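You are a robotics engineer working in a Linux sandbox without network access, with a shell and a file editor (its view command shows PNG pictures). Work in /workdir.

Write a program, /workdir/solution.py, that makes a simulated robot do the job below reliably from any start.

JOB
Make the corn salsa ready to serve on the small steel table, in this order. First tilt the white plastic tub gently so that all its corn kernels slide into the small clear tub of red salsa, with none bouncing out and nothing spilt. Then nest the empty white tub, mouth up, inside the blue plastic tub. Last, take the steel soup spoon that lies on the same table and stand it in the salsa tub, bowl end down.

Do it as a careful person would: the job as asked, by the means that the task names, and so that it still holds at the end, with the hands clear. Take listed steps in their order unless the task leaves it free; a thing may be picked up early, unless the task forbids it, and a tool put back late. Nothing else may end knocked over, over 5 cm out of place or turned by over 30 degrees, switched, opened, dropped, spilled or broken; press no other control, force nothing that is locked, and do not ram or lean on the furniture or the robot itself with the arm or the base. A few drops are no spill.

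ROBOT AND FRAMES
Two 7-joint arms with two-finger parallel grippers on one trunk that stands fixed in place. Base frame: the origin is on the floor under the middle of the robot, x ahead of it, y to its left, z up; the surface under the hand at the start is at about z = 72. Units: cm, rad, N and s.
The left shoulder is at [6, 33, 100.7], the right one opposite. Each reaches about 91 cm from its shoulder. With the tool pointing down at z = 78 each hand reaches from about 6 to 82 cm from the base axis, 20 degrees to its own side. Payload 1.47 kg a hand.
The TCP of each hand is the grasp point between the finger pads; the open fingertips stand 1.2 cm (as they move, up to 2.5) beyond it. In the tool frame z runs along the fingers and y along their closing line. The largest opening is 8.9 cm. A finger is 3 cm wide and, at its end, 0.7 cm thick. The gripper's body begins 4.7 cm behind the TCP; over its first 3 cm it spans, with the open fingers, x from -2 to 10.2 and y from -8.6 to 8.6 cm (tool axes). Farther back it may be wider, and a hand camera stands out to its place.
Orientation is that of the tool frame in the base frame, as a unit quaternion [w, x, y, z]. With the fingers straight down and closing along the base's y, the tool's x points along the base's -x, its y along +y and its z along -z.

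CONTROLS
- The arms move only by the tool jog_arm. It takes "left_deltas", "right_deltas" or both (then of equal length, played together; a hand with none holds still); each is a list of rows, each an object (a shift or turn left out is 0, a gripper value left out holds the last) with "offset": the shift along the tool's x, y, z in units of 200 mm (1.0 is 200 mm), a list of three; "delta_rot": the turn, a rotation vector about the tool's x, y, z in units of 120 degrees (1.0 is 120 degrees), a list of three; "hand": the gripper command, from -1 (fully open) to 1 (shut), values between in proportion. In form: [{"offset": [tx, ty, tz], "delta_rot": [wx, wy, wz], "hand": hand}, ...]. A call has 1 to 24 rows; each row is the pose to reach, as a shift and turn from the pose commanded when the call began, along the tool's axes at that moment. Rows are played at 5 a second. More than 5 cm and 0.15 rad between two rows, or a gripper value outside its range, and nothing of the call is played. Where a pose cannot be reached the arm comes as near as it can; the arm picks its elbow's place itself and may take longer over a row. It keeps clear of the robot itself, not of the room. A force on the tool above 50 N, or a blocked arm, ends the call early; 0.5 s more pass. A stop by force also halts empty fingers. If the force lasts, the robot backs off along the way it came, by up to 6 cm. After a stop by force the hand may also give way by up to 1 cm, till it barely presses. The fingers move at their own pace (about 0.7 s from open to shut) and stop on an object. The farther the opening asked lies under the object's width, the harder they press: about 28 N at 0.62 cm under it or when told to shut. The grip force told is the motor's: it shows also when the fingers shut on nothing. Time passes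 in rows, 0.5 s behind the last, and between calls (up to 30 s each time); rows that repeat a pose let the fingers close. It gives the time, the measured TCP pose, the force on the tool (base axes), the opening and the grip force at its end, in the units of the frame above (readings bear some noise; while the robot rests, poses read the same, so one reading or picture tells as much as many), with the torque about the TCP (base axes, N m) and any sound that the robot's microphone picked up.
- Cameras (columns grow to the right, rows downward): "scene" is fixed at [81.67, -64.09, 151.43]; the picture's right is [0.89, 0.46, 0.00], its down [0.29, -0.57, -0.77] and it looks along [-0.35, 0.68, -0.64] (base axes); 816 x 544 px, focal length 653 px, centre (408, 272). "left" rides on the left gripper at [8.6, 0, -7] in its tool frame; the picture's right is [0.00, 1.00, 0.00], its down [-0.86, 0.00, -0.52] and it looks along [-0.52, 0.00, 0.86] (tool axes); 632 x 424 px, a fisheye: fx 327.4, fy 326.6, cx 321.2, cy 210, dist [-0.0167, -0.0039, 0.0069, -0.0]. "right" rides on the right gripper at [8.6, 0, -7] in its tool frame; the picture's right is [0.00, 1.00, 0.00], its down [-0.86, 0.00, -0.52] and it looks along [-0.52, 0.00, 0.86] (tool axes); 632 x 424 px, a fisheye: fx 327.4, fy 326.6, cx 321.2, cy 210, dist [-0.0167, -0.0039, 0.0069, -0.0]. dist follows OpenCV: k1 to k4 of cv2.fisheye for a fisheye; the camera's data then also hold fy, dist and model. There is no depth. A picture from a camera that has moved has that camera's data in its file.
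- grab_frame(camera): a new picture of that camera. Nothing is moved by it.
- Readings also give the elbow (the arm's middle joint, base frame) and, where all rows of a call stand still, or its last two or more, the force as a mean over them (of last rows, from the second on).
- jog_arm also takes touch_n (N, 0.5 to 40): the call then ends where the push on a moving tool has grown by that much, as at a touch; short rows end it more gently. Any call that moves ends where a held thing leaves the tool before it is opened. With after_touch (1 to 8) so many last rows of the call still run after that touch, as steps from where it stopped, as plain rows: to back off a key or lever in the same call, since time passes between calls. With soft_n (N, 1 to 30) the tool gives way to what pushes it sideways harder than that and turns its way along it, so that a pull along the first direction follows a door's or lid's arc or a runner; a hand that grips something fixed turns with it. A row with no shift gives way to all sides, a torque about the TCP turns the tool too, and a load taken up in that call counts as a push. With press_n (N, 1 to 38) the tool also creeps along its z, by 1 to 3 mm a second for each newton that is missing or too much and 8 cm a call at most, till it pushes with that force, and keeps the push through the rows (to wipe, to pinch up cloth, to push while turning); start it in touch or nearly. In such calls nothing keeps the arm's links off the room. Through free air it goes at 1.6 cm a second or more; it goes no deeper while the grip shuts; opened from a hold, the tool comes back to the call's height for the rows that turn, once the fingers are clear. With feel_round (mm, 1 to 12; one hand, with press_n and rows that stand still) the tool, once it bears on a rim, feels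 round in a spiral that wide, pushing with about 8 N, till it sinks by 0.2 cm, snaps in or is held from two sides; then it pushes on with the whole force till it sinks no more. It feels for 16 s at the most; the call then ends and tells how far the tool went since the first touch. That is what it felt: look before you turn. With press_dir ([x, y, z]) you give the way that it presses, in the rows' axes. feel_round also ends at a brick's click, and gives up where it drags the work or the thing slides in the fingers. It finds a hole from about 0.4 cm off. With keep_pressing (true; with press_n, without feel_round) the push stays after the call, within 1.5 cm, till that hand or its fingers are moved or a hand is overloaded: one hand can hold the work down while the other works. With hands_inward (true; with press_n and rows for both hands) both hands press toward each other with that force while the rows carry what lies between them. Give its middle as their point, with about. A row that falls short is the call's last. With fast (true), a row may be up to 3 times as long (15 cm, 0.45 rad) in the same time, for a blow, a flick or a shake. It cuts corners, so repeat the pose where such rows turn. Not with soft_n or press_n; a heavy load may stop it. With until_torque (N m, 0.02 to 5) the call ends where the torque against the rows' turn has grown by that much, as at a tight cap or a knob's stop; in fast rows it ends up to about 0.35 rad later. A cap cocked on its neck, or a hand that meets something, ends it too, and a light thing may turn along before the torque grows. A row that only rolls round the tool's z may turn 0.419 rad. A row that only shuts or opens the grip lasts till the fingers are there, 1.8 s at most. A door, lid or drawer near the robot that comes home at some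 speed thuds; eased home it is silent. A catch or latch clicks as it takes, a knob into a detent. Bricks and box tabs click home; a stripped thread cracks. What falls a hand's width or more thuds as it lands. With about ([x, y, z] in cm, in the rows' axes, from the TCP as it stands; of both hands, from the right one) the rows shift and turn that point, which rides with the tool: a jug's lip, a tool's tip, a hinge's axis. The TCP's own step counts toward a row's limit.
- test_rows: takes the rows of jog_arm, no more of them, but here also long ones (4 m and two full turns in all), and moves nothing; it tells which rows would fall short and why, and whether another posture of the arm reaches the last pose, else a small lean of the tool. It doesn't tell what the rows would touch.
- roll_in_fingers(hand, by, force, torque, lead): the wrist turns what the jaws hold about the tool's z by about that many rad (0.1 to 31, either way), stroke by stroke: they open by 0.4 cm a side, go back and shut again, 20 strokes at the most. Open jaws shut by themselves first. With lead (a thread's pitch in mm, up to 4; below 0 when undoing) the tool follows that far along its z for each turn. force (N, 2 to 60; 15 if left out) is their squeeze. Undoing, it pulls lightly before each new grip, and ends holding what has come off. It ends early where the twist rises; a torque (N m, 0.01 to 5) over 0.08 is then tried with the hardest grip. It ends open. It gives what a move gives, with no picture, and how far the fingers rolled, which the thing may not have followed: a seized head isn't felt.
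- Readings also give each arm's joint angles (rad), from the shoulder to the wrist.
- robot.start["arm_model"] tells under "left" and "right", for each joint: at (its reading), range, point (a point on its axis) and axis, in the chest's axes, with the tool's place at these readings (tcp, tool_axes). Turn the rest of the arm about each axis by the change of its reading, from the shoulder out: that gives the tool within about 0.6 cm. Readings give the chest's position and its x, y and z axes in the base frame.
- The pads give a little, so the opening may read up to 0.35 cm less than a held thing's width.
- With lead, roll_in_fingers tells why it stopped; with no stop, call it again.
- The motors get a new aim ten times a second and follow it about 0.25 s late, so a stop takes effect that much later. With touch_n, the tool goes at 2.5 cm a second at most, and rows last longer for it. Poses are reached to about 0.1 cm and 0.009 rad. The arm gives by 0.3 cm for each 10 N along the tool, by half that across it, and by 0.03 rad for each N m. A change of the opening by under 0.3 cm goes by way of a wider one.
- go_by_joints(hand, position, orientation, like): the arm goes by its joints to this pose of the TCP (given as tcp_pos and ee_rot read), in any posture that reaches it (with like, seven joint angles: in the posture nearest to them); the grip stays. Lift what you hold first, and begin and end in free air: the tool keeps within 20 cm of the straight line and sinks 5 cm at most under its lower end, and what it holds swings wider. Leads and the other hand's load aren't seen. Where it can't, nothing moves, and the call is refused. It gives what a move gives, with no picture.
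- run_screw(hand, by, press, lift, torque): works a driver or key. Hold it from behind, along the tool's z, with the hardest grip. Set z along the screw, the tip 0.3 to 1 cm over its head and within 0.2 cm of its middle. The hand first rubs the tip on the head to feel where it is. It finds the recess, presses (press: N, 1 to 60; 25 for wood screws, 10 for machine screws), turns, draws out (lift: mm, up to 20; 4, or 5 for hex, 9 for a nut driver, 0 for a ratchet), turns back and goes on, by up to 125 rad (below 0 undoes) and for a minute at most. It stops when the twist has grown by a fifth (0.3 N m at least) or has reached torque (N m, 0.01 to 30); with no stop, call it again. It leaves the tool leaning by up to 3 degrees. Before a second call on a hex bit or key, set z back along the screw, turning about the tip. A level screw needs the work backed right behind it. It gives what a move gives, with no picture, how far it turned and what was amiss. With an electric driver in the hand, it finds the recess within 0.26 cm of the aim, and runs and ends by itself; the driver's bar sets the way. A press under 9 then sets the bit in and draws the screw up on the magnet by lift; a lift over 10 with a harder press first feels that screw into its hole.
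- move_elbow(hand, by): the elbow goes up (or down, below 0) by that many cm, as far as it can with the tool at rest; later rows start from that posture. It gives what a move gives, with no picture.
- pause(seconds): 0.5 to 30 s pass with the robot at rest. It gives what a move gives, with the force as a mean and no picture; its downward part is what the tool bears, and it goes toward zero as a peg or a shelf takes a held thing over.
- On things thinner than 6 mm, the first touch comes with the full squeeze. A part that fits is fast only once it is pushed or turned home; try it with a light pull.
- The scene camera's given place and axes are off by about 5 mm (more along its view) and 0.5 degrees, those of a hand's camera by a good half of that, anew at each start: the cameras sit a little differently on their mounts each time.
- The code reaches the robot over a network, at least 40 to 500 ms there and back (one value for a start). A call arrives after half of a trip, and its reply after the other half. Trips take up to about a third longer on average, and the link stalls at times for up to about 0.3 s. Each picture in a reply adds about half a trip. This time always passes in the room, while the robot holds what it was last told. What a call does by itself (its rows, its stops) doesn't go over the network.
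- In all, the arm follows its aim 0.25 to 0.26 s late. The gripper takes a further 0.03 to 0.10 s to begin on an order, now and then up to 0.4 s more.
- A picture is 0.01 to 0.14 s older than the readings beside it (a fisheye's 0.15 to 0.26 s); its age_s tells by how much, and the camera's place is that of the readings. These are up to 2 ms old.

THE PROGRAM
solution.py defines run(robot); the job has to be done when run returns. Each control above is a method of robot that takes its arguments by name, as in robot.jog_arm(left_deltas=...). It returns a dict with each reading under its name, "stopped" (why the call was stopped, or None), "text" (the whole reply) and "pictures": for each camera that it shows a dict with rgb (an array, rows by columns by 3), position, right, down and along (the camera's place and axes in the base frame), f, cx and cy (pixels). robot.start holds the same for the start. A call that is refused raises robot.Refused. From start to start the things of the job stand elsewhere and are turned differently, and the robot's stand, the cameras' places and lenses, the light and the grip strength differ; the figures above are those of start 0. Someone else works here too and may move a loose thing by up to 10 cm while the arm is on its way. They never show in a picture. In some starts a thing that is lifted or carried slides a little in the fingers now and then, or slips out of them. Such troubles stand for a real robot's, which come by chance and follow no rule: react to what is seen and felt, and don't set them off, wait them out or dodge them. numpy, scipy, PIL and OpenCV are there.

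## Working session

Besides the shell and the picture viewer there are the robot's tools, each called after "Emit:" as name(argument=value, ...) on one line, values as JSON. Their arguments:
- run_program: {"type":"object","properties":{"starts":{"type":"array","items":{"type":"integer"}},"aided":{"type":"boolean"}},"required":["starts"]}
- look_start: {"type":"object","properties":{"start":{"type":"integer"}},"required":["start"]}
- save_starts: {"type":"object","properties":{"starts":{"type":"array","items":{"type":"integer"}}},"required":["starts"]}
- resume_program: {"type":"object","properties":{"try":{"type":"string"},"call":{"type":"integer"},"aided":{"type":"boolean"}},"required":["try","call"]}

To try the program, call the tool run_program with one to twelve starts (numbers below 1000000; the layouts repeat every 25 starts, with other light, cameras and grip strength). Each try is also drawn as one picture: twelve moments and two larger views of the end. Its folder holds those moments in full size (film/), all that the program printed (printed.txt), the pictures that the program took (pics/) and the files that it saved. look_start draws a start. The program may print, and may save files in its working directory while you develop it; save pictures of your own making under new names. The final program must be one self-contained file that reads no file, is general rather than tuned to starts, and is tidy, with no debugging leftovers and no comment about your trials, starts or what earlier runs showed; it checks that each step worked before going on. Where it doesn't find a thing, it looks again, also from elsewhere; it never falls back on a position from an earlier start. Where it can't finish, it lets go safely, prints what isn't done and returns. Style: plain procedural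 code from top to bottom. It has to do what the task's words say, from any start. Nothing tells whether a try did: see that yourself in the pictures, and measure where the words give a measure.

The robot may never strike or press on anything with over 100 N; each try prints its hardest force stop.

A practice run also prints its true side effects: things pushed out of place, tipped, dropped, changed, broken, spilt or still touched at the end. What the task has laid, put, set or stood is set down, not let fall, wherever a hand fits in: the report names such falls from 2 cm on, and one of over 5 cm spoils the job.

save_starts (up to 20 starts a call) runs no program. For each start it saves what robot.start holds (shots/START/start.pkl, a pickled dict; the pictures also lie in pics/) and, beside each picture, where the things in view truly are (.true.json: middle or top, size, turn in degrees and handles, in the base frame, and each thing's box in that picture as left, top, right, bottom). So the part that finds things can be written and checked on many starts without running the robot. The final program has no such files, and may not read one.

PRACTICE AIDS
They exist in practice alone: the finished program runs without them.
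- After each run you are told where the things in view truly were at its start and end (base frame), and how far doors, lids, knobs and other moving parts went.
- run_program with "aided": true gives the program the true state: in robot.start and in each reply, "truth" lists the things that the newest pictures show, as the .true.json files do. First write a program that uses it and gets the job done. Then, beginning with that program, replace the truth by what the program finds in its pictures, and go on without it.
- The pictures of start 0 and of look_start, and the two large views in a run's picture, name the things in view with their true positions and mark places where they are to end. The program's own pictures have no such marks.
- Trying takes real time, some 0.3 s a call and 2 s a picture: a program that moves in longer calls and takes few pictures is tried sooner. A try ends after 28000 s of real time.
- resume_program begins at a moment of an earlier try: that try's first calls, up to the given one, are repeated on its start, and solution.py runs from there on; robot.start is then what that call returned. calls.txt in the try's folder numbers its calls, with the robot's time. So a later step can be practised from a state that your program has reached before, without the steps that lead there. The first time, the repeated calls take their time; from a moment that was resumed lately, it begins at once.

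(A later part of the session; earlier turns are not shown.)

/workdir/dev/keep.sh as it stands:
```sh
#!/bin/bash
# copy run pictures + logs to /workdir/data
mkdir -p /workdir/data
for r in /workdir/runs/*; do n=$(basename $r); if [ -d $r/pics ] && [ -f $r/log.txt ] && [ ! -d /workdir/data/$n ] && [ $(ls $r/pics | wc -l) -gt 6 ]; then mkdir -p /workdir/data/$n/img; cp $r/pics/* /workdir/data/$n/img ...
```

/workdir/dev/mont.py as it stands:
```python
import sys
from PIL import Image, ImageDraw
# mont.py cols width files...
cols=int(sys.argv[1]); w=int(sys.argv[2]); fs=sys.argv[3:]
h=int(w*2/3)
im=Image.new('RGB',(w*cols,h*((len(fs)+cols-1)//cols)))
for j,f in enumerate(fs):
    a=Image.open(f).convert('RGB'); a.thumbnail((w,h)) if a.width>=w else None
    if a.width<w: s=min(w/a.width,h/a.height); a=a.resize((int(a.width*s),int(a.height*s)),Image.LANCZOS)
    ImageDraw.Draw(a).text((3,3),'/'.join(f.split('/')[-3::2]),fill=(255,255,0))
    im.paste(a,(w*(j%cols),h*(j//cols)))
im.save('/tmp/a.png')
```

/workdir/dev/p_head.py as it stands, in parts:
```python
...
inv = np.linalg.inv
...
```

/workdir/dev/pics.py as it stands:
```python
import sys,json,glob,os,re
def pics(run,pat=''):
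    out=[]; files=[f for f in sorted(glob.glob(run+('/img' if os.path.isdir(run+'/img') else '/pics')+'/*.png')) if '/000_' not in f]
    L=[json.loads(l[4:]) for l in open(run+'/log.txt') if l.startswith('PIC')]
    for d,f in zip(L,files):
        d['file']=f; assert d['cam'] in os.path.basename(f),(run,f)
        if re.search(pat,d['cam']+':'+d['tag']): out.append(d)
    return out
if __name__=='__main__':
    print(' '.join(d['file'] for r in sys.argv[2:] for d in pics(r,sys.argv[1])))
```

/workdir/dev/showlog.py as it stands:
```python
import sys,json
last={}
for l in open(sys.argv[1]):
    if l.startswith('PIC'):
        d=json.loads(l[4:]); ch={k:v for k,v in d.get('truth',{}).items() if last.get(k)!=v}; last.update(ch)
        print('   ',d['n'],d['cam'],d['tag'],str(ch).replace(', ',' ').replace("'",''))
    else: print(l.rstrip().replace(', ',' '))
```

View /tmp/a.png

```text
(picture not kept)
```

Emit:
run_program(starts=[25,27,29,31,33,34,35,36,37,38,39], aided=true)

```text
start 25: the program ran to its end; ended at 136 s after 81 calls; force stops 0; side effects: none; picture: runs/016_start25/film.png
truly, at the start (base frame, cm): plastic tub middle [72.2, 29.0, 76.5], turned -90.0 degrees; salsa tub middle [57.7, -10.3, 77.1], turned 175.0 degrees; plastic tub middle [70.4, 4.8, 76.5], turned 15.0 degrees; soup spoon middle [31.7, -25.5, 72.9], turned 152.0 degrees; sealed chilli powder jar middle [31.0, 8.0, 81.5], turned 90.0 degrees; sealed napkin pack middle [47.0, 10.5, 77.0], turned 102.0 degrees; tostada middle [39.4, -7.1, 76.5], turned 30.0 degrees; tostada middle [39.8, -7.0, 75.8], turned -20.0 degrees; foil ball middle [56.0, 25.0, 74.3], turned 120.0 degrees; tostada middle [39.3, -6.6, 75.1], turned -70.0 degrees; tostada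 middle [39.8, -7.0, 74.4], turned -120.0 degrees; tostada middle [39.2, -7.1, 73.7], turned -170.0 degrees; tostada middle [39.9, -6.8, 73.0], turned 140.0 degrees; tostada middle [39.1, -6.9, 72.3], turned 90.0 degrees
truly, at the end (base frame, cm): plastic tub middle [70.5, 4.6, 79.5], turned -112.0 degrees; salsa tub middle [57.7, -10.3, 77.1], turned 175.0 degrees; plastic tub middle [70.4, 4.6, 76.5], turned 16.0 degrees; soup spoon middle [59.6, -7.6, 80.1], turned -121.0 degrees; tostada middle [39.4, -7.1, 76.5], turned 30.0 degrees; tostada middle [39.8, -7.0, 75.8], turned -20.0 degrees; foil ball middle [56.0, 25.0, 74.3], turned 120.0 degrees; tostada middle [39.3, -6.6, 75.1], turned -70.0 degrees; tostada middle [39.8, -7.0, 74.4], turned -120.0 degrees; tostada middle [39.2, -7.1, 73.7], turned -170.0 degrees; tostada middle [39.9, -6.8, 73.0], turned 140.0 degrees; tostada middle [39.1, -6.9, 72.3], turned 90.0 degrees; tortilla middle [71.3, -20.7, 72.2]; sealed napkin pack middle [47.0, 10.5, 77.0], turned 102.0 degrees; sealed chilli powder jar middle [31.0, 8.0, 81.5], turned 90.0 degrees

start 27: the program ran to its end; ended at 167 s after 88 calls; force stops 0; side effects: none; picture: runs/016_start27/film.png
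truly, at the start (base frame, cm): plastic tub middle [90.5, 26.0, 76.5], turned -179.0 degrees; salsa tub middle [52.5, -20.6, 77.1], turned -176.0 degrees; plastic tub middle [68.0, 10.8, 76.5], turned -119.0 degrees; soup spoon middle [31.3, -26.3, 72.9], turned 39.0 degrees; tostada middle [34.4, -7.1, 76.5], turned 30.0 degrees; tostada middle [34.8, -7.0, 75.8], turned -20.0 degrees; tostada middle [34.3, -6.6, 75.1], turned -70.0 degrees; tostada middle [34.8, -7.0, 74.4], turned -120.0 degrees; tostada middle [34.2, -7.1, 73.7], turned -170.0 degrees; tostada middle [34.9, -6.8, 73.0], turned 140.0 degrees; sealed chilli powder jar middle [26.0, 8.0, 81.5], turned 90.0 degrees; tostada middle [34.1, -6.9, 72.3], turned 90.0 degrees
truly, at the end (base frame, cm): plastic tub middle [68.8, 9.3, 79.6], turned 171.0 degrees; salsa tub middle [52.5, -20.6, 77.1], turned -176.0 degrees; plastic tub middle [68.8, 9.3, 76.5], turned -112.0 degrees; soup spoon middle [54.9, -17.5, 80.6], turned -125.0 degrees; foil ball middle [51.0, 25.0, 74.3], turned 120.0 degrees; tostada middle [34.4, -7.1, 76.5], turned 30.0 degrees; tostada middle [34.8, -7.0, 75.8], turned -20.0 degrees; tostada middle [34.8, -7.0, 74.4], turned -120.0 degrees; tostada middle [34.3, -6.6, 75.1], turned -70.0 degrees; tortilla middle [66.3, -20.7, 72.2]; tostada middle [34.2, -7.1, 73.7], turned -170.0 degrees; tostada middle [34.9, -6.8, 73.0], turned 140.0 degrees; sealed napkin pack middle [42.0, 10.5, 77.0], turned 102.0 degrees; tostada middle [34.1, -6.9, 72.3], turned 90.0 degrees; sealed chilli powder jar middle [26.0, 8.0, 81.5], turned 90.0 degrees
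truly, parts that move: bucket handle turns from 93 (shut) to -93 (open) degrees: 93 at the start, 93 to 93 on the way, 93 at the end; cream pump slides from 0 (shut) to 13 (open) mm: -0 at the start, -0 to -0 on the way, -0 at the end

start 29: the program ran to its end; ended at 157 s after 85 calls; force stops 0; side effects: none; picture: runs/016_start29/film.png
truly, at the start (base frame, cm): plastic tub middle [75.6, 26.8, 76.5], turned -137.0 degrees; salsa tub middle [52.5, -6.6, 77.1], turned 90.0 degrees; plastic tub middle [75.5, 2.9, 76.5], turned -104.0 degrees; soup spoon middle [44.8, -22.2, 72.9], turned -3.0 degrees; tostada middle [34.4, -7.1, 76.5], turned 30.0 degrees; tostada middle [34.8, -7.1, 75.8], turned -20.0 degrees; tostada middle [34.3, -6.6, 75.1], turned -70.0 degrees; sealed chilli powder jar middle [26.0, 8.0, 81.5], turned 90.0 degrees; tostada middle [34.8, -7.0, 74.4], turned -120.0 degrees; tostada middle [34.2, -7.1, 73.7], turned -170.0 degrees; tostada middle [34.9, -6.8, 73.0], turned 140.0 degrees; tostada middle [34.1, -6.9, 72.3], turned 90.0 degrees; sealed napkin pack middle [42.0, 10.5, 77.0], turned 102.0 degrees
truly, at the end (base frame, cm): plastic tub middle [75.1, 3.0, 79.6], turned -158.0 degrees; salsa tub middle [52.5, -6.6, 77.1], turned 90.0 degrees; plastic tub middle [75.1, 2.9, 76.5], turned -106.0 degrees; soup spoon middle [53.9, -3.8, 80.0], turned -116.0 degrees; tostada middle [34.4, -7.1, 76.5], turned 30.0 degrees; tostada middle [34.8, -7.1, 75.8], turned -20.0 degrees; tostada middle [34.3, -6.6, 75.1], turned -70.0 degrees; tostada middle [34.8, -7.0, 74.4], turned -120.0 degrees; foil ball middle [51.0, 24.9, 74.3], turned 120.0 degrees; tostada middle [34.9, -6.8, 73.0], turned 140.0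 degrees; tortilla middle [66.3, -20.7, 72.2]; sealed napkin pack middle [42.0, 10.5, 77.0], turned 102.0 degrees; sealed chilli powder jar middle [26.0, 8.0, 81.5], turned 90.0 degrees
truly, parts that move: bucket handle turns from 93 (shut) to -93 (open) degrees: 93 at the start, 93 to 93 on the way, 93 at the end

start 31: the program ran to its end; ended at 160 s after 90 calls; force stops 0; side effects: none; picture: runs/016_start31/film.png
truly, at the start (base frame, cm): plastic tub middle [73.9, 28.2, 76.5], turned 17.0 degrees; salsa tub middle [55.6, -6.8, 77.1], turned -52.0 degrees; plastic tub middle [79.7, 10.0, 76.5], turned 93.0 degrees; soup spoon middle [45.3, -23.2, 72.9], turned 179.0 degrees; tostada middle [34.4, -7.1, 76.5], turned 30.0 degrees; sealed chilli powder jar middle [26.0, 8.0, 81.5], turned 90.0 degrees; tostada middle [34.8, -7.0, 75.8], turned -20.0 degrees; tostada middle [34.3, -6.6, 75.1], turned -70.0 degrees; tostada middle [34.8, -7.0, 74.4], turned -120.0 degrees; tostada middle [34.2, -7.1, 73.7], turned -170.0 degrees; tostada middle [34.9, -6.8, 73.0], turned 140.0 degrees; sealed napkin pack middle [42.0, 10.5, 77.0], turned 102.0 degrees; tostada middle [34.1, -6.9, 72.3], turned 90.0 degrees
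truly, at the end (base frame, cm): plastic tub middle [79.7, 10.0, 79.7], turned 0.0 degrees; salsa tub middle [55.6, -6.8, 77.1], turned -52.0 degrees; plastic tub middle [79.7, 10.0, 76.5], turned 89.0 degrees; soup spoon middle [57.2, -4.1, 80.2], turned -115.0 degrees; tostada middle [34.4, -7.1, 76.5], turned 30.0 degrees; tostada middle [34.8, -7.0, 75.8], turned -20.0 degrees; foil ball middle [51.0, 25.0, 74.3], turned 120.0 degrees; tostada middle [34.3, -6.6, 75.1], turned -70.0 degrees; tostada middle [34.8, -7.0, 74.4], turned -120.0 degrees; tortilla middle [66.3, -20.7, 72.2]; tostada middle [34.9, -6.8, 73.0], turned 140.0 degrees; tostada middle [34.1, -6.9, 72.3], turned 90.0 degrees; sealed napkin pack middle [42.0, 10.5, 77.0], turned 102.0 degrees; sealed chilli powder jar middle [26.0, 8.0, 81.5], turned 90.0 degrees
truly, parts that move: bucket handle turns from 93 (shut) to -93 (open) degrees: 93 at the start, 93 to 93 on the way, 93 at the end

start 33: the program ran to its end; ended at 165 s after 86 calls; force stops 0; side effects: none; picture: runs/016_start33/film.png
truly, at the start (base frame, cm): plastic tub middle [80.8, 24.3, 76.5], turned -98.0 degrees; salsa tub middle [53.1, -15.2, 77.1], turned 91.0 degrees; plastic tub middle [74.2, 4.6, 76.5], turned -47.0 degrees; soup spoon middle [46.7, -25.1, 72.9], turned -4.0 degrees; sealed chilli powder jar middle [26.0, 8.0, 81.5], turned 90.0 degrees; sealed napkin pack middle [42.0, 10.5, 77.0], turned 102.0 degrees; tostada middle [34.4, -7.1, 76.5], turned 30.0 degrees; tostada middle [34.8, -7.0, 75.8], turned -20.0 degrees; tostada middle [34.3, -6.6, 75.1], turned -70.0 degrees
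truly, at the end (base frame, cm): plastic tub middle [74.0, 4.8, 79.7], turned -110.0 degrees; salsa tub middle [53.1, -15.2, 77.1], turned 91.0 degrees; plastic tub middle [74.0, 4.8, 76.5], turned -42.0 degrees; soup spoon middle [54.9, -12.7, 80.1], turned -123.0 degrees; foil ball middle [51.0, 25.0, 74.3], turned 120.0 degrees; tostada middle [34.4, -7.1, 76.5], turned 30.0 degrees; tostada middle [34.8, -7.0, 75.8], turned -20.0 degrees; tostada middle [34.3, -6.6, 75.1], turned -70.0 degrees; tostada middle [34.8, -7.0, 74.4], turned -120.0 degrees; tostada middle [34.2, -7.1, 73.7], turned -170.0 degrees; tortilla middle [66.3, -20.7, 72.2]; tostada middle [34.9, -6.8, 73.0], turned 140.0 degrees; tostada middle [34.1, -6.9, 72.3], turned 90.0 degrees; sealed napkin pack middle [42.0, 10.5, 77.0], turned 102.0 degrees; sealed chilli powder jar middle [26.0, 8.0, 81.5], turned 90.0 degrees
truly, parts that move: bucket handle turns from 93 (shut) to -93 (open) degrees: 93 at the start, 93 to 93 on the way, 93 at the end

start 34: the program ran to its end; ended at 153 s after 89 calls; force stops 0; side effects: none; picture: runs/016_start34/film.png
truly, at the start (base frame, cm): plastic tub middle [85.1, 21.1, 76.5], turned 76.0 degrees; salsa tub middle [55.4, -12.7, 77.1], turned -164.0 degrees; plastic tub middle [73.6, -3.4, 76.5], turned -12.0 degrees; soup spoon middle [48.3, -28.6, 72.9], turned -179.0 degrees; tostada middle [34.5, -12.1, 76.5], turned 30.0 degrees; tostada middle [34.8, -12.0, 75.8], turned -20.0 degrees; tostada middle [34.3, -11.6, 75.1], turned -70.0 degrees; tostada middle [34.8, -12.0, 74.4], turned -120.0 degrees; sealed chilli powder jar middle [26.0, 3.0, 81.5], turned 90.0 degrees; tostada middle [34.2, -12.1,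 73.7], turned -170.0 degrees; tostada middle [34.9, -11.8, 73.0], turned 140.0 degrees; tostada middle [34.1, -11.9, 72.3], turned 90.0 degrees; sealed napkin pack middle [42.0, 5.5, 77.0], turned 102.0 degrees
truly, at the end (base frame, cm): plastic tub middle [74.3, -4.7, 79.7], turned 53.0 degrees; salsa tub middle [55.4, -12.7, 77.1], turned -164.0 degrees; plastic tub middle [74.3, -4.7, 76.5], turned -12.0 degrees; soup spoon middle [56.7, -9.8, 80.1], turned -118.0 degrees; tostada middle [34.5, -12.1, 76.5], turned 30.0 degrees; tostada middle [34.8, -12.0, 75.8], turned -20.0 degrees; tostada middle [34.3, -11.6, 75.1], turned -70.0 degrees; tostada middle [34.8, -12.0, 74.4], turned -120.0 degrees; tostada middle [34.2, -12.1, 73.7], turned -170.0 degrees; foil ball middle [51.0, 20.0, 74.3], turned 120.0 degrees; tostada middle [34.9, -11.8, 73.0], turned 140.0 degrees; tortilla middle [66.3, -25.7, 72.2]; tostada middle [34.1, -11.9, 72.3], turned 90.0 degrees; sealed napkin pack middle [42.0, 5.5, 77.0], turned 102.0 degrees; sealed chilli powder jar middle [26.0, 3.0, 81.5], turned 90.0 degrees
truly, parts that move: bucket handle turns from 93 (shut) to -93 (open) degrees: 93 at the start, 93 to 93 on the way, 93 at the end

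start 35: the program ran to its end; ended at 164 s after 85 calls; force stops 0; side effects: none; picture: runs/016_start35/film.png
truly, at the start (base frame, cm): plastic tub middle [76.2, 25.1, 76.5], turned -12.0 degrees; salsa tub middle [53.8, -14.8, 77.1], turned 179.0 degrees; plastic tub middle [70.4, -0.5, 76.5], turned -49.0 degrees; soup spoon middle [39.8, -30.7, 72.9], turned -19.0 degrees; tostada middle [34.5, -12.1, 76.5], turned 30.0 degrees; tostada middle [34.8, -12.0, 75.8], turned -20.0 degrees; sealed chilli powder jar middle [26.0, 3.0, 81.5], turned 90.0 degrees; tostada middle [34.3, -11.6, 75.1], turned -70.0 degrees; tostada middle [34.8, -12.0, 74.4], turned -120.0 degrees; tostada middle [34.2, -12.1, 73.7], turned -170.0 degrees; tostada middle [34.9, -11.8, 73.0], turned 140.0 degrees
truly, at the end (base frame, cm): plastic tub middle [70.1, -0.5, 79.6], turned -36.0 degrees; salsa tub middle [53.8, -14.8, 77.1], turned 179.0 degrees; plastic tub middle [70.1, -0.5, 76.5], turned -54.0 degrees; soup spoon middle [55.6, -12.1, 80.2], turned -123.0 degrees; tostada middle [34.5, -12.1, 76.5], turned 30.0 degrees; tostada middle [34.8, -12.0, 75.8], turned -20.0 degrees; tostada middle [34.3, -11.6, 75.1], turned -70.0 degrees; tostada middle [34.8, -12.0, 74.4], turned -120.0 degrees; tostada middle [34.2, -12.1, 73.7], turned -170.0 degrees; tostada middle [34.9, -11.8, 73.0], turned 140.0 degrees; foil ball middle [51.0, 20.0, 74.3], turned 120.0 degrees; tostada middle [34.1, -11.9, 72.3], turned 90.0 degrees; tortilla middle [66.3, -25.7, 72.2]; sealed napkin pack middle [42.0, 5.5, 77.0], turned 102.0 degrees; sealed chilli powder jar middle [26.0, 3.0, 81.5], turned 90.0 degrees
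truly, parts that move: bucket handle turns from 93 (shut) to -93 (open) degrees: 93 at the start, 93 to 93 on the way, 93 at the end

start 36: the program ran to its end; ended at 172 s after 85 calls; force stops 0; side effects: none; picture: runs/016_start36/film.png
truly, at the start (base frame, cm): plastic tub middle [80.9, 26.7, 76.5], turned -44.0 degrees; salsa tub middle [52.5, -6.6, 77.1], turned 90.0 degrees; plastic tub middle [70.7, 3.0, 76.5], turned 156.0 degrees; soup spoon middle [38.9, -28.0, 72.9], turned -19.0 degrees; tostada middle [34.4, -7.1, 76.5], turned 30.0 degrees; tostada middle [34.8, -7.0, 75.8], turned -20.0 degrees; tostada middle [34.3, -6.6, 75.1], turned -70.0 degrees; tostada middle [34.8, -7.0, 74.4], turned -120.0 degrees; sealed chilli powder jar middle [26.0, 8.0, 81.5], turned 90.0 degrees; tostada middle [34.2, -7.1, 73.7], turned -170.0 degrees; tostada middle [34.9, -6.8, 73.0], turned 140.0 degrees; tostada middle [34.1, -6.9, 72.3], turned 90.0 degrees; sealed napkin pack middle [42.0, 10.5, 77.0], turned 102.0 degrees
truly, at the end (base frame, cm): plastic tub middle [70.7, 3.2, 79.7], turned -61.0 degrees; salsa tub middle [52.5, -6.6, 77.1], turned 90.0 degrees; plastic tub middle [70.7, 3.2, 76.5], turned 158.0 degrees; soup spoon middle [53.7, -3.6, 80.1], turned -113.0 degrees; tostada middle [34.4, -7.1, 76.5], turned 30.0 degrees; tostada middle [34.8, -7.0, 75.8], turned -20.0 degrees; tostada middle [34.3, -6.6, 75.1], turned -70.0 degrees; tostada middle [34.8, -7.0, 74.4], turned -120.0 degrees; foil ball middle [51.0, 25.0, 74.3], turned 120.0 degrees; tostada middle [34.9, -6.8, 73.0], turned 140.0 degrees; tortilla middle [66.3, -20.7, 72.2]; sealed napkin pack middle [42.0, 10.5, 77.0], turned 102.0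 degrees; sealed chilli powder jar middle [26.0, 8.0, 81.5], turned 90.0 degrees
truly, parts that move: bucket handle turns from 93 (shut) to -93 (open) degrees: 93 at the start, 93 to 93 on the way, 93 at the end

start 37: the program ran to its end; ended at 178 s after 83 calls; force stops 0; side effects: none; picture: runs/016_start37/film.png
truly, at the start (base frame, cm): plastic tub middle [72.4, 33.0, 76.5], turned 19.0 degrees; salsa tub middle [52.5, -8.5, 77.1], turned -81.0 degrees; plastic tub middle [70.9, 8.4, 76.5], turned -174.0 degrees; soup spoon middle [46.5, -25.7, 72.9], turned 169.0 degrees; sealed chilli powder jar middle [26.0, 13.0, 81.5], turned 90.0 degrees; sealed napkin pack middle [42.0, 15.5, 77.0], turned 102.0 degrees; tostada middle [34.4, -2.1, 76.5], turned 30.0 degrees; tostada middle [34.8, -2.0, 75.8], turned -20.0 degrees; tostada middle [34.3, -1.6, 75.1], turned -70.0 degrees; tostada middle [34.8, -2.0, 74.4], turned -120.0 degrees; tostada middle [34.2, -2.1, 73.7], turned -170.0 degrees; foil ball middle [51.0, 30.0, 74.3], turned 120.0 degrees; tostada middle [34.9, -1.8, 73.0], turned 140.0 degrees; tostada middle [34.1, -1.9, 72.3], turned 90.0 degrees
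truly, at the end (base frame, cm): plastic tub middle [70.8, 8.4, 79.4], turned -4.0 degrees; salsa tub middle [52.5, -8.5, 77.1], turned -81.0 degrees; plastic tub middle [70.8, 8.4, 76.5], turned -180.0 degrees; soup spoon middle [53.9, -6.0, 80.0], turned -116.0 degrees; foil ball middle [51.0, 30.0, 74.3], turned 120.0 degrees; tostada middle [34.4, -2.1, 76.5], turned 30.0 degrees; tostada middle [34.8, -2.0, 75.8], turned -20.0 degrees; tostada middle [34.3, -1.6, 75.1], turned -70.0 degrees; tostada middle [34.8, -2.0, 74.4], turned -120.0 degrees; tostada middle [34.2, -2.1, 73.7], turned -170.0 degrees; tortilla middle [66.3, -15.7, 72.2]; sealed napkin pack middle [42.0, 15.5, 77.0], turned 102.0 degrees; tostada middle [34.9, -1.8, 73.0], turned 140.0 degrees; tostada middle [34.1, -1.9, 72.3], turned 90.0 degrees; sealed chilli powder jar middle [26.0, 13.0, 81.5], turned 90.0 degrees
truly, parts that move: bucket handle turns from 93 (shut) to -93 (open) degrees: 93 at the start, 93 to 93 on the way, 93 at the end

start 38: the program ran to its end; ended at 150 s after 83 calls; force stops 0; side effects: none; picture: runs/016_start38/film.png
truly, at the start (base frame, cm): plastic tub middle [77.0, 24.7, 76.5], turned 95.0 degrees; salsa tub middle [67.5, -12.9, 77.1], turned -179.0 degrees; plastic tub middle [74.5, 3.1, 76.5], turned 170.0 degrees; soup spoon middle [37.9, -32.5, 72.9], turned 162.0 degrees; tostada middle [39.5, -12.1, 76.5], turned 30.0 degrees; tostada middle [39.8, -12.0, 75.8], turned -20.0 degrees; sealed chilli powder jar middle [31.0, 3.0, 81.5], turned 90.0 degrees; tostada middle [39.3, -11.6, 75.1], turned -70.0 degrees; tostada middle [39.8, -12.0, 74.4], turned -120.0 degrees; tostada middle [39.2, -12.1, 73.7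], turned -170.0 degrees; tostada middle [39.9, -11.8, 73.0], turned 140.0 degrees; tostada middle [39.1, -11.9, 72.3], turned 90.0 degrees; sealed napkin pack middle [47.0, 5.5, 77.0], turned 102.0 degrees
truly, at the end (base frame, cm): plastic tub middle [74.5, 3.1, 79.7], turned 78.0 degrees; salsa tub middle [67.5, -12.9, 77.1], turned -179.0 degrees; plastic tub middle [74.5, 3.1, 76.5], turned 169.0 degrees; soup spoon middle [69.3, -10.3, 80.1], turned -125.0 degrees; tortilla middle [71.3, -25.7, 72.2]; foil ball middle [56.0, 20.0, 74.3], turned 120.0 degrees; tostada middle [39.5, -12.1, 76.5], turned 30.0 degrees; tostada middle [39.8, -12.0, 75.8], turned -20.0 degrees; tostada middle [39.3, -11.6, 75.1], turned -70.0 degrees; tostada middle [39.8, -12.0, 74.4], turned -120.0 degrees; tostada middle [39.2, -12.1, 73.7], turned -170.0 degrees; tostada middle [39.9, -11.8, 73.0], turned 140.0 degrees; tostada middle [39.1, -11.9, 72.3], turned 90.0 degrees; sealed napkin pack middle [47.0, 5.5, 77.0], turned 102.0 degrees; green bucket middle [97.0, -29.0, 83.5], turned 140.0 degrees; bucket handle middle [104.3, -20.2, 92.4], turned to 93.0 degrees (shut 93.0, open -93.0)
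truly, parts that move: bucket handle turns from 93 (shut) to -93 (open) degrees: 93 at the start, 93 to 93 on the way, 93 at the end

start 39: the program ran to its end; ended at 166 s after 83 calls; force stops 0; side effects: none; picture: runs/016_start39/film.png
truly, at the start (base frame, cm): plastic tub middle [76.9, 22.5, 76.5], turned 94.0 degrees; salsa tub middle [53.2, -4.8, 77.1], turned 85.0 degrees; plastic tub middle [71.6, 1.9, 76.5], turned -100.0 degrees; soup spoon middle [34.0, -26.7, 72.9], turned 179.0 degrees; sealed chilli powder jar middle [26.0, 8.0, 81.5], turned 90.0 degrees; sealed napkin pack middle [42.0, 10.5, 77.0], turned 102.0 degrees; tostada middle [34.4, -7.1, 76.5], turned 30.0 degrees; tostada middle [34.8, -7.0, 75.8], turned -20.0 degrees; tostada middle [34.3, -6.6, 75.1], turned -70.0 degrees; tostada middle [34.8, -7.0, 74.4], turned -120.0 degrees; tostada middle [34.2, -7.1, 73.7], turned -170.0 degrees; tostada middle [34.9, -6.8, 73.0], turned 140.0 degrees; tostada middle [34.1, -6.9, 72.3], turned 90.0 degrees; foil ball middle [51.0, 25.0, 74.3], turned 120.0 degrees
truly, at the end (base frame, cm): plastic tub middle [71.8, 1.7, 79.5], turned 77.0 degrees; salsa tub middle [53.2, -4.8, 77.1], turned 85.0 degrees; plastic tub middle [71.7, 1.6, 76.5], turned -101.0 degrees; soup spoon middle [54.5, -1.9, 80.1], turned -114.0 degrees; tostada middle [34.4, -7.1, 76.5], turned 30.0 degrees; tostada middle [34.8, -7.0, 75.8], turned -20.0 degrees; tostada middle [34.3, -6.6, 75.1], turned -70.0 degrees; tostada middle [34.8, -7.0, 74.4], turned -120.0 degrees; tostada middle [34.2, -7.1, 73.7], turned -170.0 degrees; foil ball middle [51.0, 25.0, 74.3], turned 120.0 degrees; tostada middle [34.9, -6.8, 73.0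], turned 140.0 degrees; tostada middle [34.1, -6.9, 72.3], turned 90.0 degrees; tortilla middle [66.3, -20.7, 72.2]; sealed napkin pack middle [42.0, 10.5, 77.0], turned 102.0 degrees; sealed chilli powder jar middle [26.0, 8.0, 81.5], turned 90.0 degrees
truly, parts that move: bucket handle turns from 93 (shut) to -93 (open) degrees: 93 at the start, 93 to 93 on the way, 93 at the end
```

```bash
cd /workdir; dev/keep.sh; for r in data/016*; do echo $r $(grep -E "REFUSED|side|nest|touch|tip" $r/log.txt | grep -v PIC | cut -c1-42 | tr '\n' '|') $(grep -c "left the" $r/log.txt); done
```

```text
data/016_start25 side 25|nest rise 3.6224137323719106|touch 0.030000000000001137|tip [ 57.29603571 -11.0794944 72.3094547| 0
data/016_start27 side 25|nest rise 5.200063638778843|touch 0.01999999999999602|tip [ 51.86294395 -21.32961078 72.4356339| 0
data/016_start29 side 25|nest rise 3.919387502145568|touch 0.01999999999999602|tip [52.04836102 -7.45107478 72.34770776]| 0
data/016_start31 side 25|nest rise 3.9314600217079203|touch 0.01999999999999602|tip [55.2256885 -7.62761919 72.48640648]| 0
data/016_start33 side 25|nest rise 3.8342984416462116|touch 0.030000000000001137|tip [ 52.57475101 -16.11518753 72.4028542| 0
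data/016_start34 side 25|nest rise 5.3081852619801|touch 0.030000000000001137|tip [ 54.87203212 -13.60942169 72.5239323| 0
data/016_start35 side 25|nest rise 3.804846523183784|touch 0.030000000000001137|tip [ 53.19871382 -15.5479931 72.4624583| 0
data/016_start36 side 25|nest rise 3.7794268218425913|touch 0.009999999999990905|tip [51.97497131 -7.45257842 72.61555257]| 0
data/016_start37 side 25|nest rise 3.9025328998108364|touch 0.01999999999999602|tip [52.04275494 -9.40955616 72.25194201]| 0
data/016_start38 side 25|nest rise 3.913186582347322|touch 0.030000000000001137|tip [ 66.89438718 -13.55960644 72.3471288| 0
data/016_start39 side 25|nest rise 4.061421965876235|touch 0.01999999999999602|tip [52.88486215 -5.73473493 72.52008734]| 0
```

```bash
cd /workdir && python3 - <<'EOF'
import sys,glob; sys.path.insert(0,'dev')
from pics import *
import numpy as np
for r in sorted(glob.glob('data/*')):
    P=pics(r); out=[]
    for d in P:
        if 'H' not in d: continue
        T=np.array(d['tcp'])@np.linalg.inv(np.array(d['H']))
        if d['cam']=='left':
            c,t,y=d['truth']['white']; e=np.linalg.norm(c-(T[:3,3]-4.5*T[:3,2])); out.append('%.1f'%e)
        else:
            c,t,y=d['truth']['spoon']; out.append('s%.0f'%(t-np.degrees(np.arccos(T[2,2]))))
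    mv=[k for k in ('white','blue','salsa','spoon') for a,b in zip(P,P[1:]) if k in a['truth'] and b['truth'][k][0][2]==a['truth'][k][0][2] and a['truth'][k][0][2]<78 and np.hypot(*np.subtract(a['truth'][k][0],b['truth'][k][0])[:2])>2]
    print(r[5:],' '.join(out),mv)
EOF
python3 dev/mont.py 6 310 $(python3 dev/pics.py 'left:pour(106|126)' data/*)
```

```text
015_start26 0.1 0.0 0.2 0.1 0.1 0.1 0.1 0.2 0.1 0.1 0.1 0.1 s-0 s-1 s0 s0 s-0 s-1 []
015_start28 0.1 0.1 0.1 0.1 0.1 0.1 0.1 0.1 0.1 0.1 0.1 0.1 s-0 s0 s-0 s0 s-0 s-0 []
015_start30 0.2 0.1 0.1 0.3 0.3 0.3 0.3 0.3 0.3 0.3 0.5 0.5 s2 s2 s8 s8 s8 s6 []
015_start32 0.1 0.2 0.2 0.3 0.3 0.3 0.5 0.6 0.5 0.6 0.9 1.1 s0 s-1 s3 s3 s3 s3 []
016_start25 0.2 0.2 0.2 0.2 0.2 0.3 0.2 0.2 0.2 0.2 0.3 0.3 s4 s4 s0 s-0 s0 s-0 ['spoon']
016_start27 0.2 0.2 0.2 0.4 0.4 0.4 0.5 0.5 1.1 1.0 1.3 1.2 s1 s1 s6 s6 s6 s6 []
016_start29 0.1 0.1 0.1 0.1 0.1 0.1 0.1 0.1 0.1 0.1 0.0 0.1 s1 s1 s-0 s-0 s-0 s-1 []
016_start31 0.2 0.2 0.1 0.1 0.2 0.1 0.1 0.1 0.1 0.2 0.1 0.1 s16 s16 s3 s2 s2 s-0 ['spoon']
016_start33 0.1 0.2 0.2 0.1 0.2 0.2 0.1 0.1 0.1 0.2 0.2 0.2 s0 snan s-0 s0 s0 s-3 []
016_start34 0.2 0.2 0.2 0.2 0.2 0.2 0.2 0.3 0.2 0.4 1.1 1.1 s1 s2 s2 s2 s2 s-0 ['spoon']
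016_start35 0.1 0.2 0.2 0.3 0.4 0.2 0.2 0.2 0.2 0.3 0.2 0.3 s0 s0 s-0 s0 s0 s-0 []
016_start36 0.2 0.2 0.2 0.2 0.2 0.2 0.2 0.2 0.2 0.2 0.2 0.2 s0 snan s-0 s-0 s0 s-0 []
016_start37 0.1 0.2 0.2 0.1 0.2 0.2 0.2 0.2 0.2 0.2 0.1 0.2 s1 snan s-0 s0 s-0 s-4 []
016_start38 0.0 0.2 0.2 0.1 0.1 0.1 0.1 0.1 0.1 0.1 0.1 0.1 s1 s1 s0 s-0 s0 s-0 []
016_start39 0.1 0.1 0.1 0.1 0.1 0.1 0.1 0.1 0.1 0.1 0.1 0.1 s0 s0 s0 s0 s3 s-1 []<stdin>:12: RuntimeWarning: invalid value encountered in arccos
```

View /tmp/a.png

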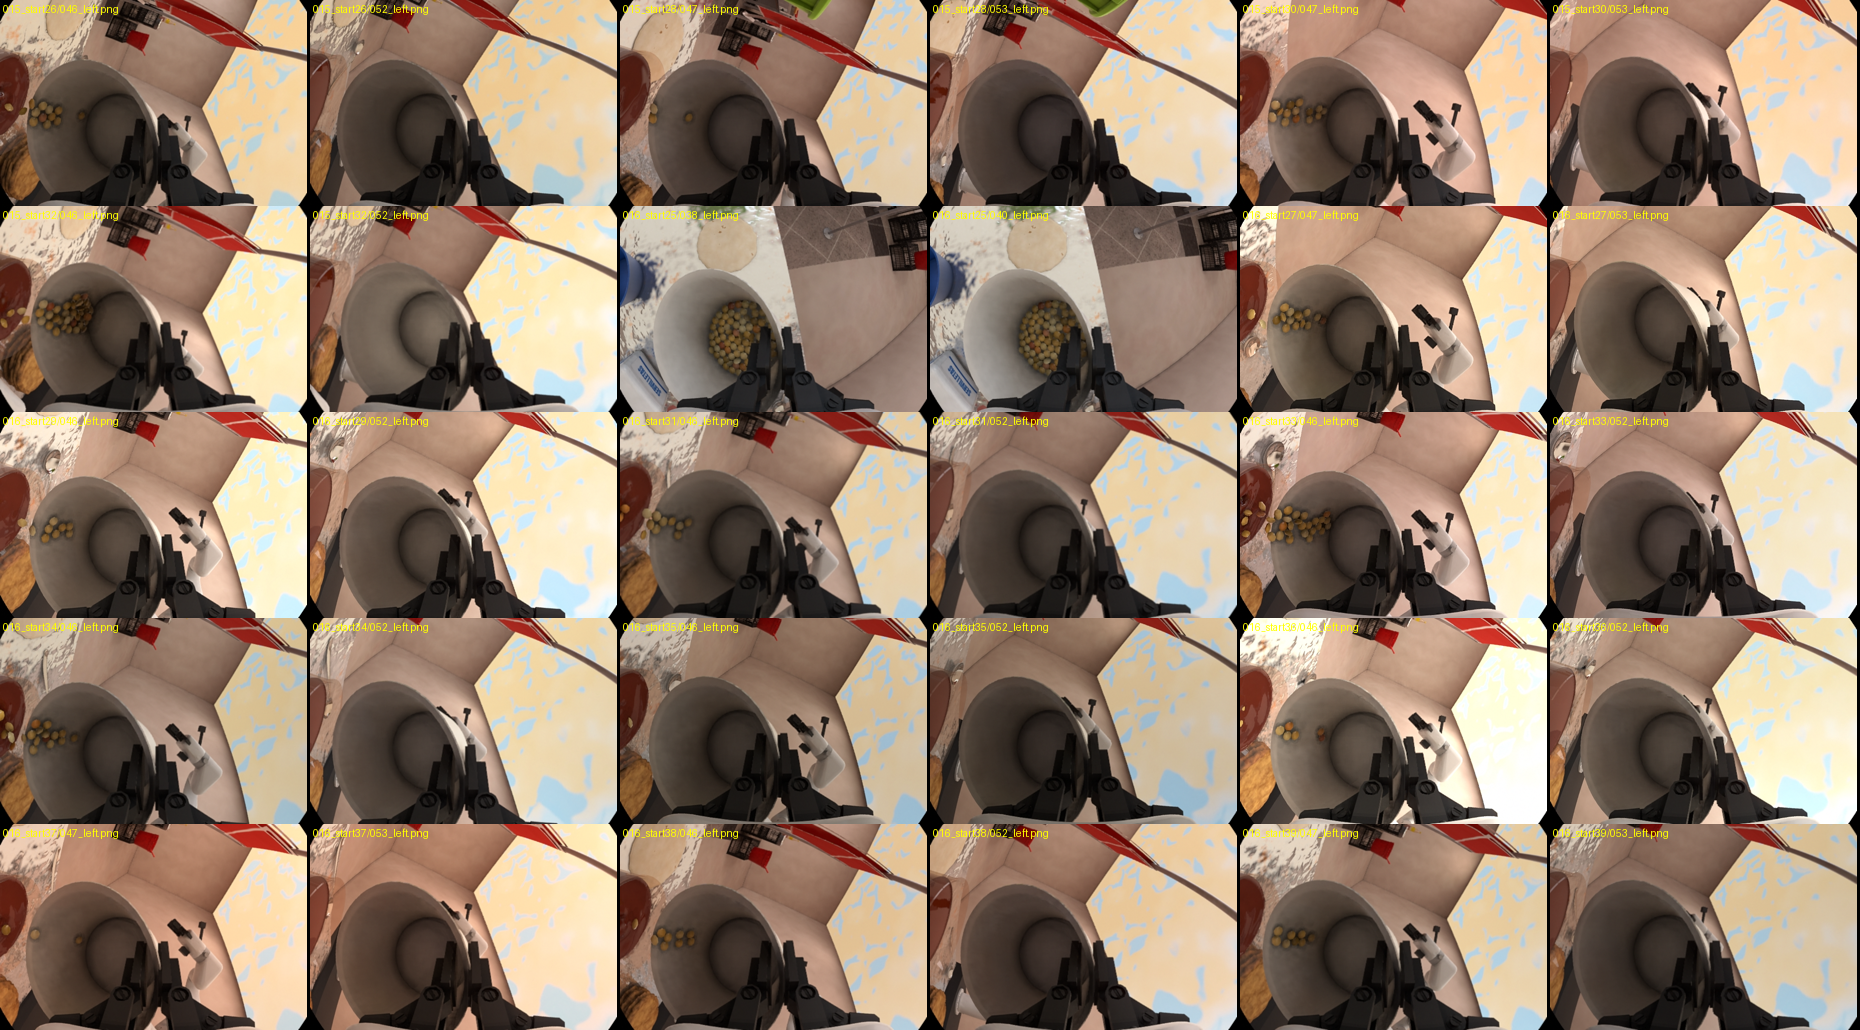

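```bash
cd /workdir && python3 dev/showlog.py data/016_start25/log.txt | cut -c1-190 | sed -n 16,42p; python3 dev/showlog.py data/016_start31/log.txt | cut -c1-190 | sed -n 56,82p; grep -n -i "short\|clear of" runs/016_start25/calls.txt | head; sed -n 24,28p runs/016_start25/calls.txt | cut -c1-300
```

```text
    16 left white5 {}
17 jog left 36.8 [68.39 24.43 80.11] w 3.58 q [2.2 -1.1 -2.0 1.9 -1.6 0.4 0.4] elb [25 52 113] F [0.4 -0.1 0.0]
    18 left white0 {}
19 jog left 39.2 [68.39 24.44 80.27] w 0.88 q [2.2 -1.1 -2.0 1.9 -1.6 0.4 0.4] elb [25 52 113] F [1.1 -0.8 2.3]
    20 left held0 {white: [[72.3 28.8 76.6] 1 -91.0]}
21 jog left 43.3 [68.49 24.56 93.13] w 0.88 q [2.0 -0.9 -1.7 2.0 -1.3 0.6 0.1] elb [22 52 117] F [0.3 -0.3 -0.2]
    22 left held {white: [[72.4 28.9 89.3] 2 -91.0]}
23 jog left 48.4 [64.19 -5.63 93.24] w 0.88 q [2.7 -1.1 -1.8 1.7 -1.3 0.7 0.0] elb [32 39 114] F [1.0 -0.9 -0.5]
    24 left salsa_look {white: [[69.6 -3.5 89.4] 2 -118.0]}
side 25
25 jog left 53.4 [56.18 -18.98 97.23] w 0.88 q [3.1 -1.2 -1.6 1.4 -1.4 1.1 1.3] elb [33 30 112] F [0.4 0.1 -0.6]
    26 left pour66 {white: [[56.3 -15.9 90.9] 34 -62.0]}
    27 left pour76 {}
    28 left pour86 {white: [[56.4 -15.9 90.9] 34 -62.0]}
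    29 left pour96 {white: [[56.3 -15.9 90.9] 34 -62.0]}
    30 left pour106 {}
    31 left pour116 {}
    32 left pour126 {}
    33 scene pourend {}
34 jog left 61.6 [71.13 12.84 93.16] w 0.88 q [2.3 -1.3 -1.6 1.7 -1.5 0.9 0.1] elb [29 50 109] F [0.6 0.3 -1.0]
    35 left blue_look {white: [[75.8 16.4 89.4] 2 -101.0]}
36 jog left 64.5 [65.21 1.74 91.35] w 0.88 q [2.5 -1.3 -1.6 1.8 -1.6 0.9 0.1] elb [32 46 108] F [-0.4 0.6 -1.9]
    37 left blue_over {white: [[70.5 4.4 87.6] 2 -112.0]}
38 jog left 68.3 [65.28 1.92 85.29] w 0.88 q [2.5 -1.4 -1.7 1.8 -1.7 0.8 0.2] elb [32 46 106] F [0.4 -0.3 -0.3]
39 jog left 71.1 [65.31 1.94 83.91] w 0.88 q [2.5 -1.4 -1.7 1.8 -1.7 0.8 0.2] elb [32 46 105] F [0.9 0.2 0.3] stopped in row 10 (left hand): the force on the tool changed by as much as was a
nest rise 3.6224137323719106
40 jog left 72.8 [65.31 1.85 84.01] w 2.38 q [2.5 -1.4 -1.7 1.8 -1.7 0.8 0.2] elb [32 46 105] F [0.5 -0.6 2.6]
    54 right survey2 {}
    55 scene survey2 {}
56 jog right 117.3 [48.97 -23.27 96.57] w 2.85 q [0.2 0.0 0.0 2.0 0.0 1.3 0.2] elb [12 -32 130] F [-0.1 -1.5 0.5]
57 jog right 118.9 [49.02 -23.21 88.72] w 2.85 q [0.2 0.1 0.0 2.1 0.0 1.1 0.2] elb [15 -31 129] F [-0.6 0.1 -0.2]
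    58 right spoon14 {}
59 jog right 120.5 [49.04 -23.35 82.67] w 2.85 q [0.2 0.2 0.0 2.2 0.0 0.9 0.2] elb [17 -31 128] F [0.0 0.5 -0.2]
    60 right spoon8 {}
61 jog right 122.1 [49.01 -23.3 77.17] w 2.85 q [0.2 0.3 0.0 2.2 0.1 0.8 0.2] elb [20 -30 127] F [0.4 -0.3 -0.1]
    62 right spoon2 {spoon: [[40.9 -18.0 72.9] 17 174.0]}
63 jog right 124.1 [44.69 -18.42 88.88] w 2.85 q [0.3 0.0 0.1 2.2 0.1 1.1 0.4] elb [12 -31 130] F [0.5 -0.2 1.0]
    64 right spoon14 {}
65 jog right 125.7 [44.51 -18.26 82.78] w 2.85 q [0.3 0.1 0.1 2.3 0.1 0.9 0.4] elb [15 -30 129] F [-0.8 0.6 0.2]
    66 right spoon8 {}
67 jog right 127.3 [44.3 -18.44 77.2] w 2.85 q [0.3 0.3 0.1 2.3 0.1 0.7 0.4] elb [18 -29 128] F [-0.3 0.1 0.0]
    68 right spoon2 {}
69 jog right 130.5 [44.74 -18.46 74.72] w 2.85 q [0.3 0.3 0.1 2.3 0.1 0.7 0.4] elb [20 -29 126] F [0.4 -0.1 1.1] stopped in row 12 (right hand): the force on the tool changed by as much as w
touch 0.01999999999999602
70 jog right 132.1 [44.74 -18.46 74.73] w 1.05 q [0.3 0.3 0.1 2.3 0.1 0.7 0.4] elb [20 -29 126] F [-0.7 -0.7 0.0]
    71 right spoon0 {spoon: [[40.9 -18.1 72.9] 16 175.0]}
72 jog right 135.1 [44.62 -18.4 83.82] w 1.05 q [0.3 0.1 0.1 2.3 0.1 0.9 0.4] elb [14 -30 129] F [0.2 -0.5 0.1]
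    73 right spoonheld {spoon: [[40.8 -18.0 82.0] 16 176.0]}
74 jog right 137.5 [44.68 -18.39 96.7] w 1.05 q [0.3 -0.1 0.1 2.1 0.1 1.3 0.4] elb [9 -32 130] F [0.2 -0.1 -0.7]
75 jog right 141.3 [52.12 -13.64 100.65] w 1.05 q [0.5 -0.2 -0.2 2.3 0.7 0.7 -1.3] elb [6 -34 130] F [0.0 -0.5 -0.8]
    76 right spoonfar {spoon: [[51.5 -14.7 96.5] 51 -115.0]}
77 jog right 142.9 [53.57 -10.9 96.17] w 1.05 q [0.5 -0.1 -0.2 2.3 1.0 0.6 -1.6] elb [10 -32 130] F [0.3 0.2 0.0]
    78 right salsa_look2 {spoon: [[53.2 -11.8 92.0] 54 -114.0]}
79 jog right 144.9 [56.3 -5.48 97.0] w 1.05 q [0.5 0.1 -0.2 2.2 1.7 0.7 -2.2] elb [13 -30 130] F [0.3 0.7 -0.5]
24 48.7 s grab_frame
25 53.4 s jog_arm
26 53.7 s grab_frame
27 54.2 s grab_frame
28 54.6 s grab_frame
```

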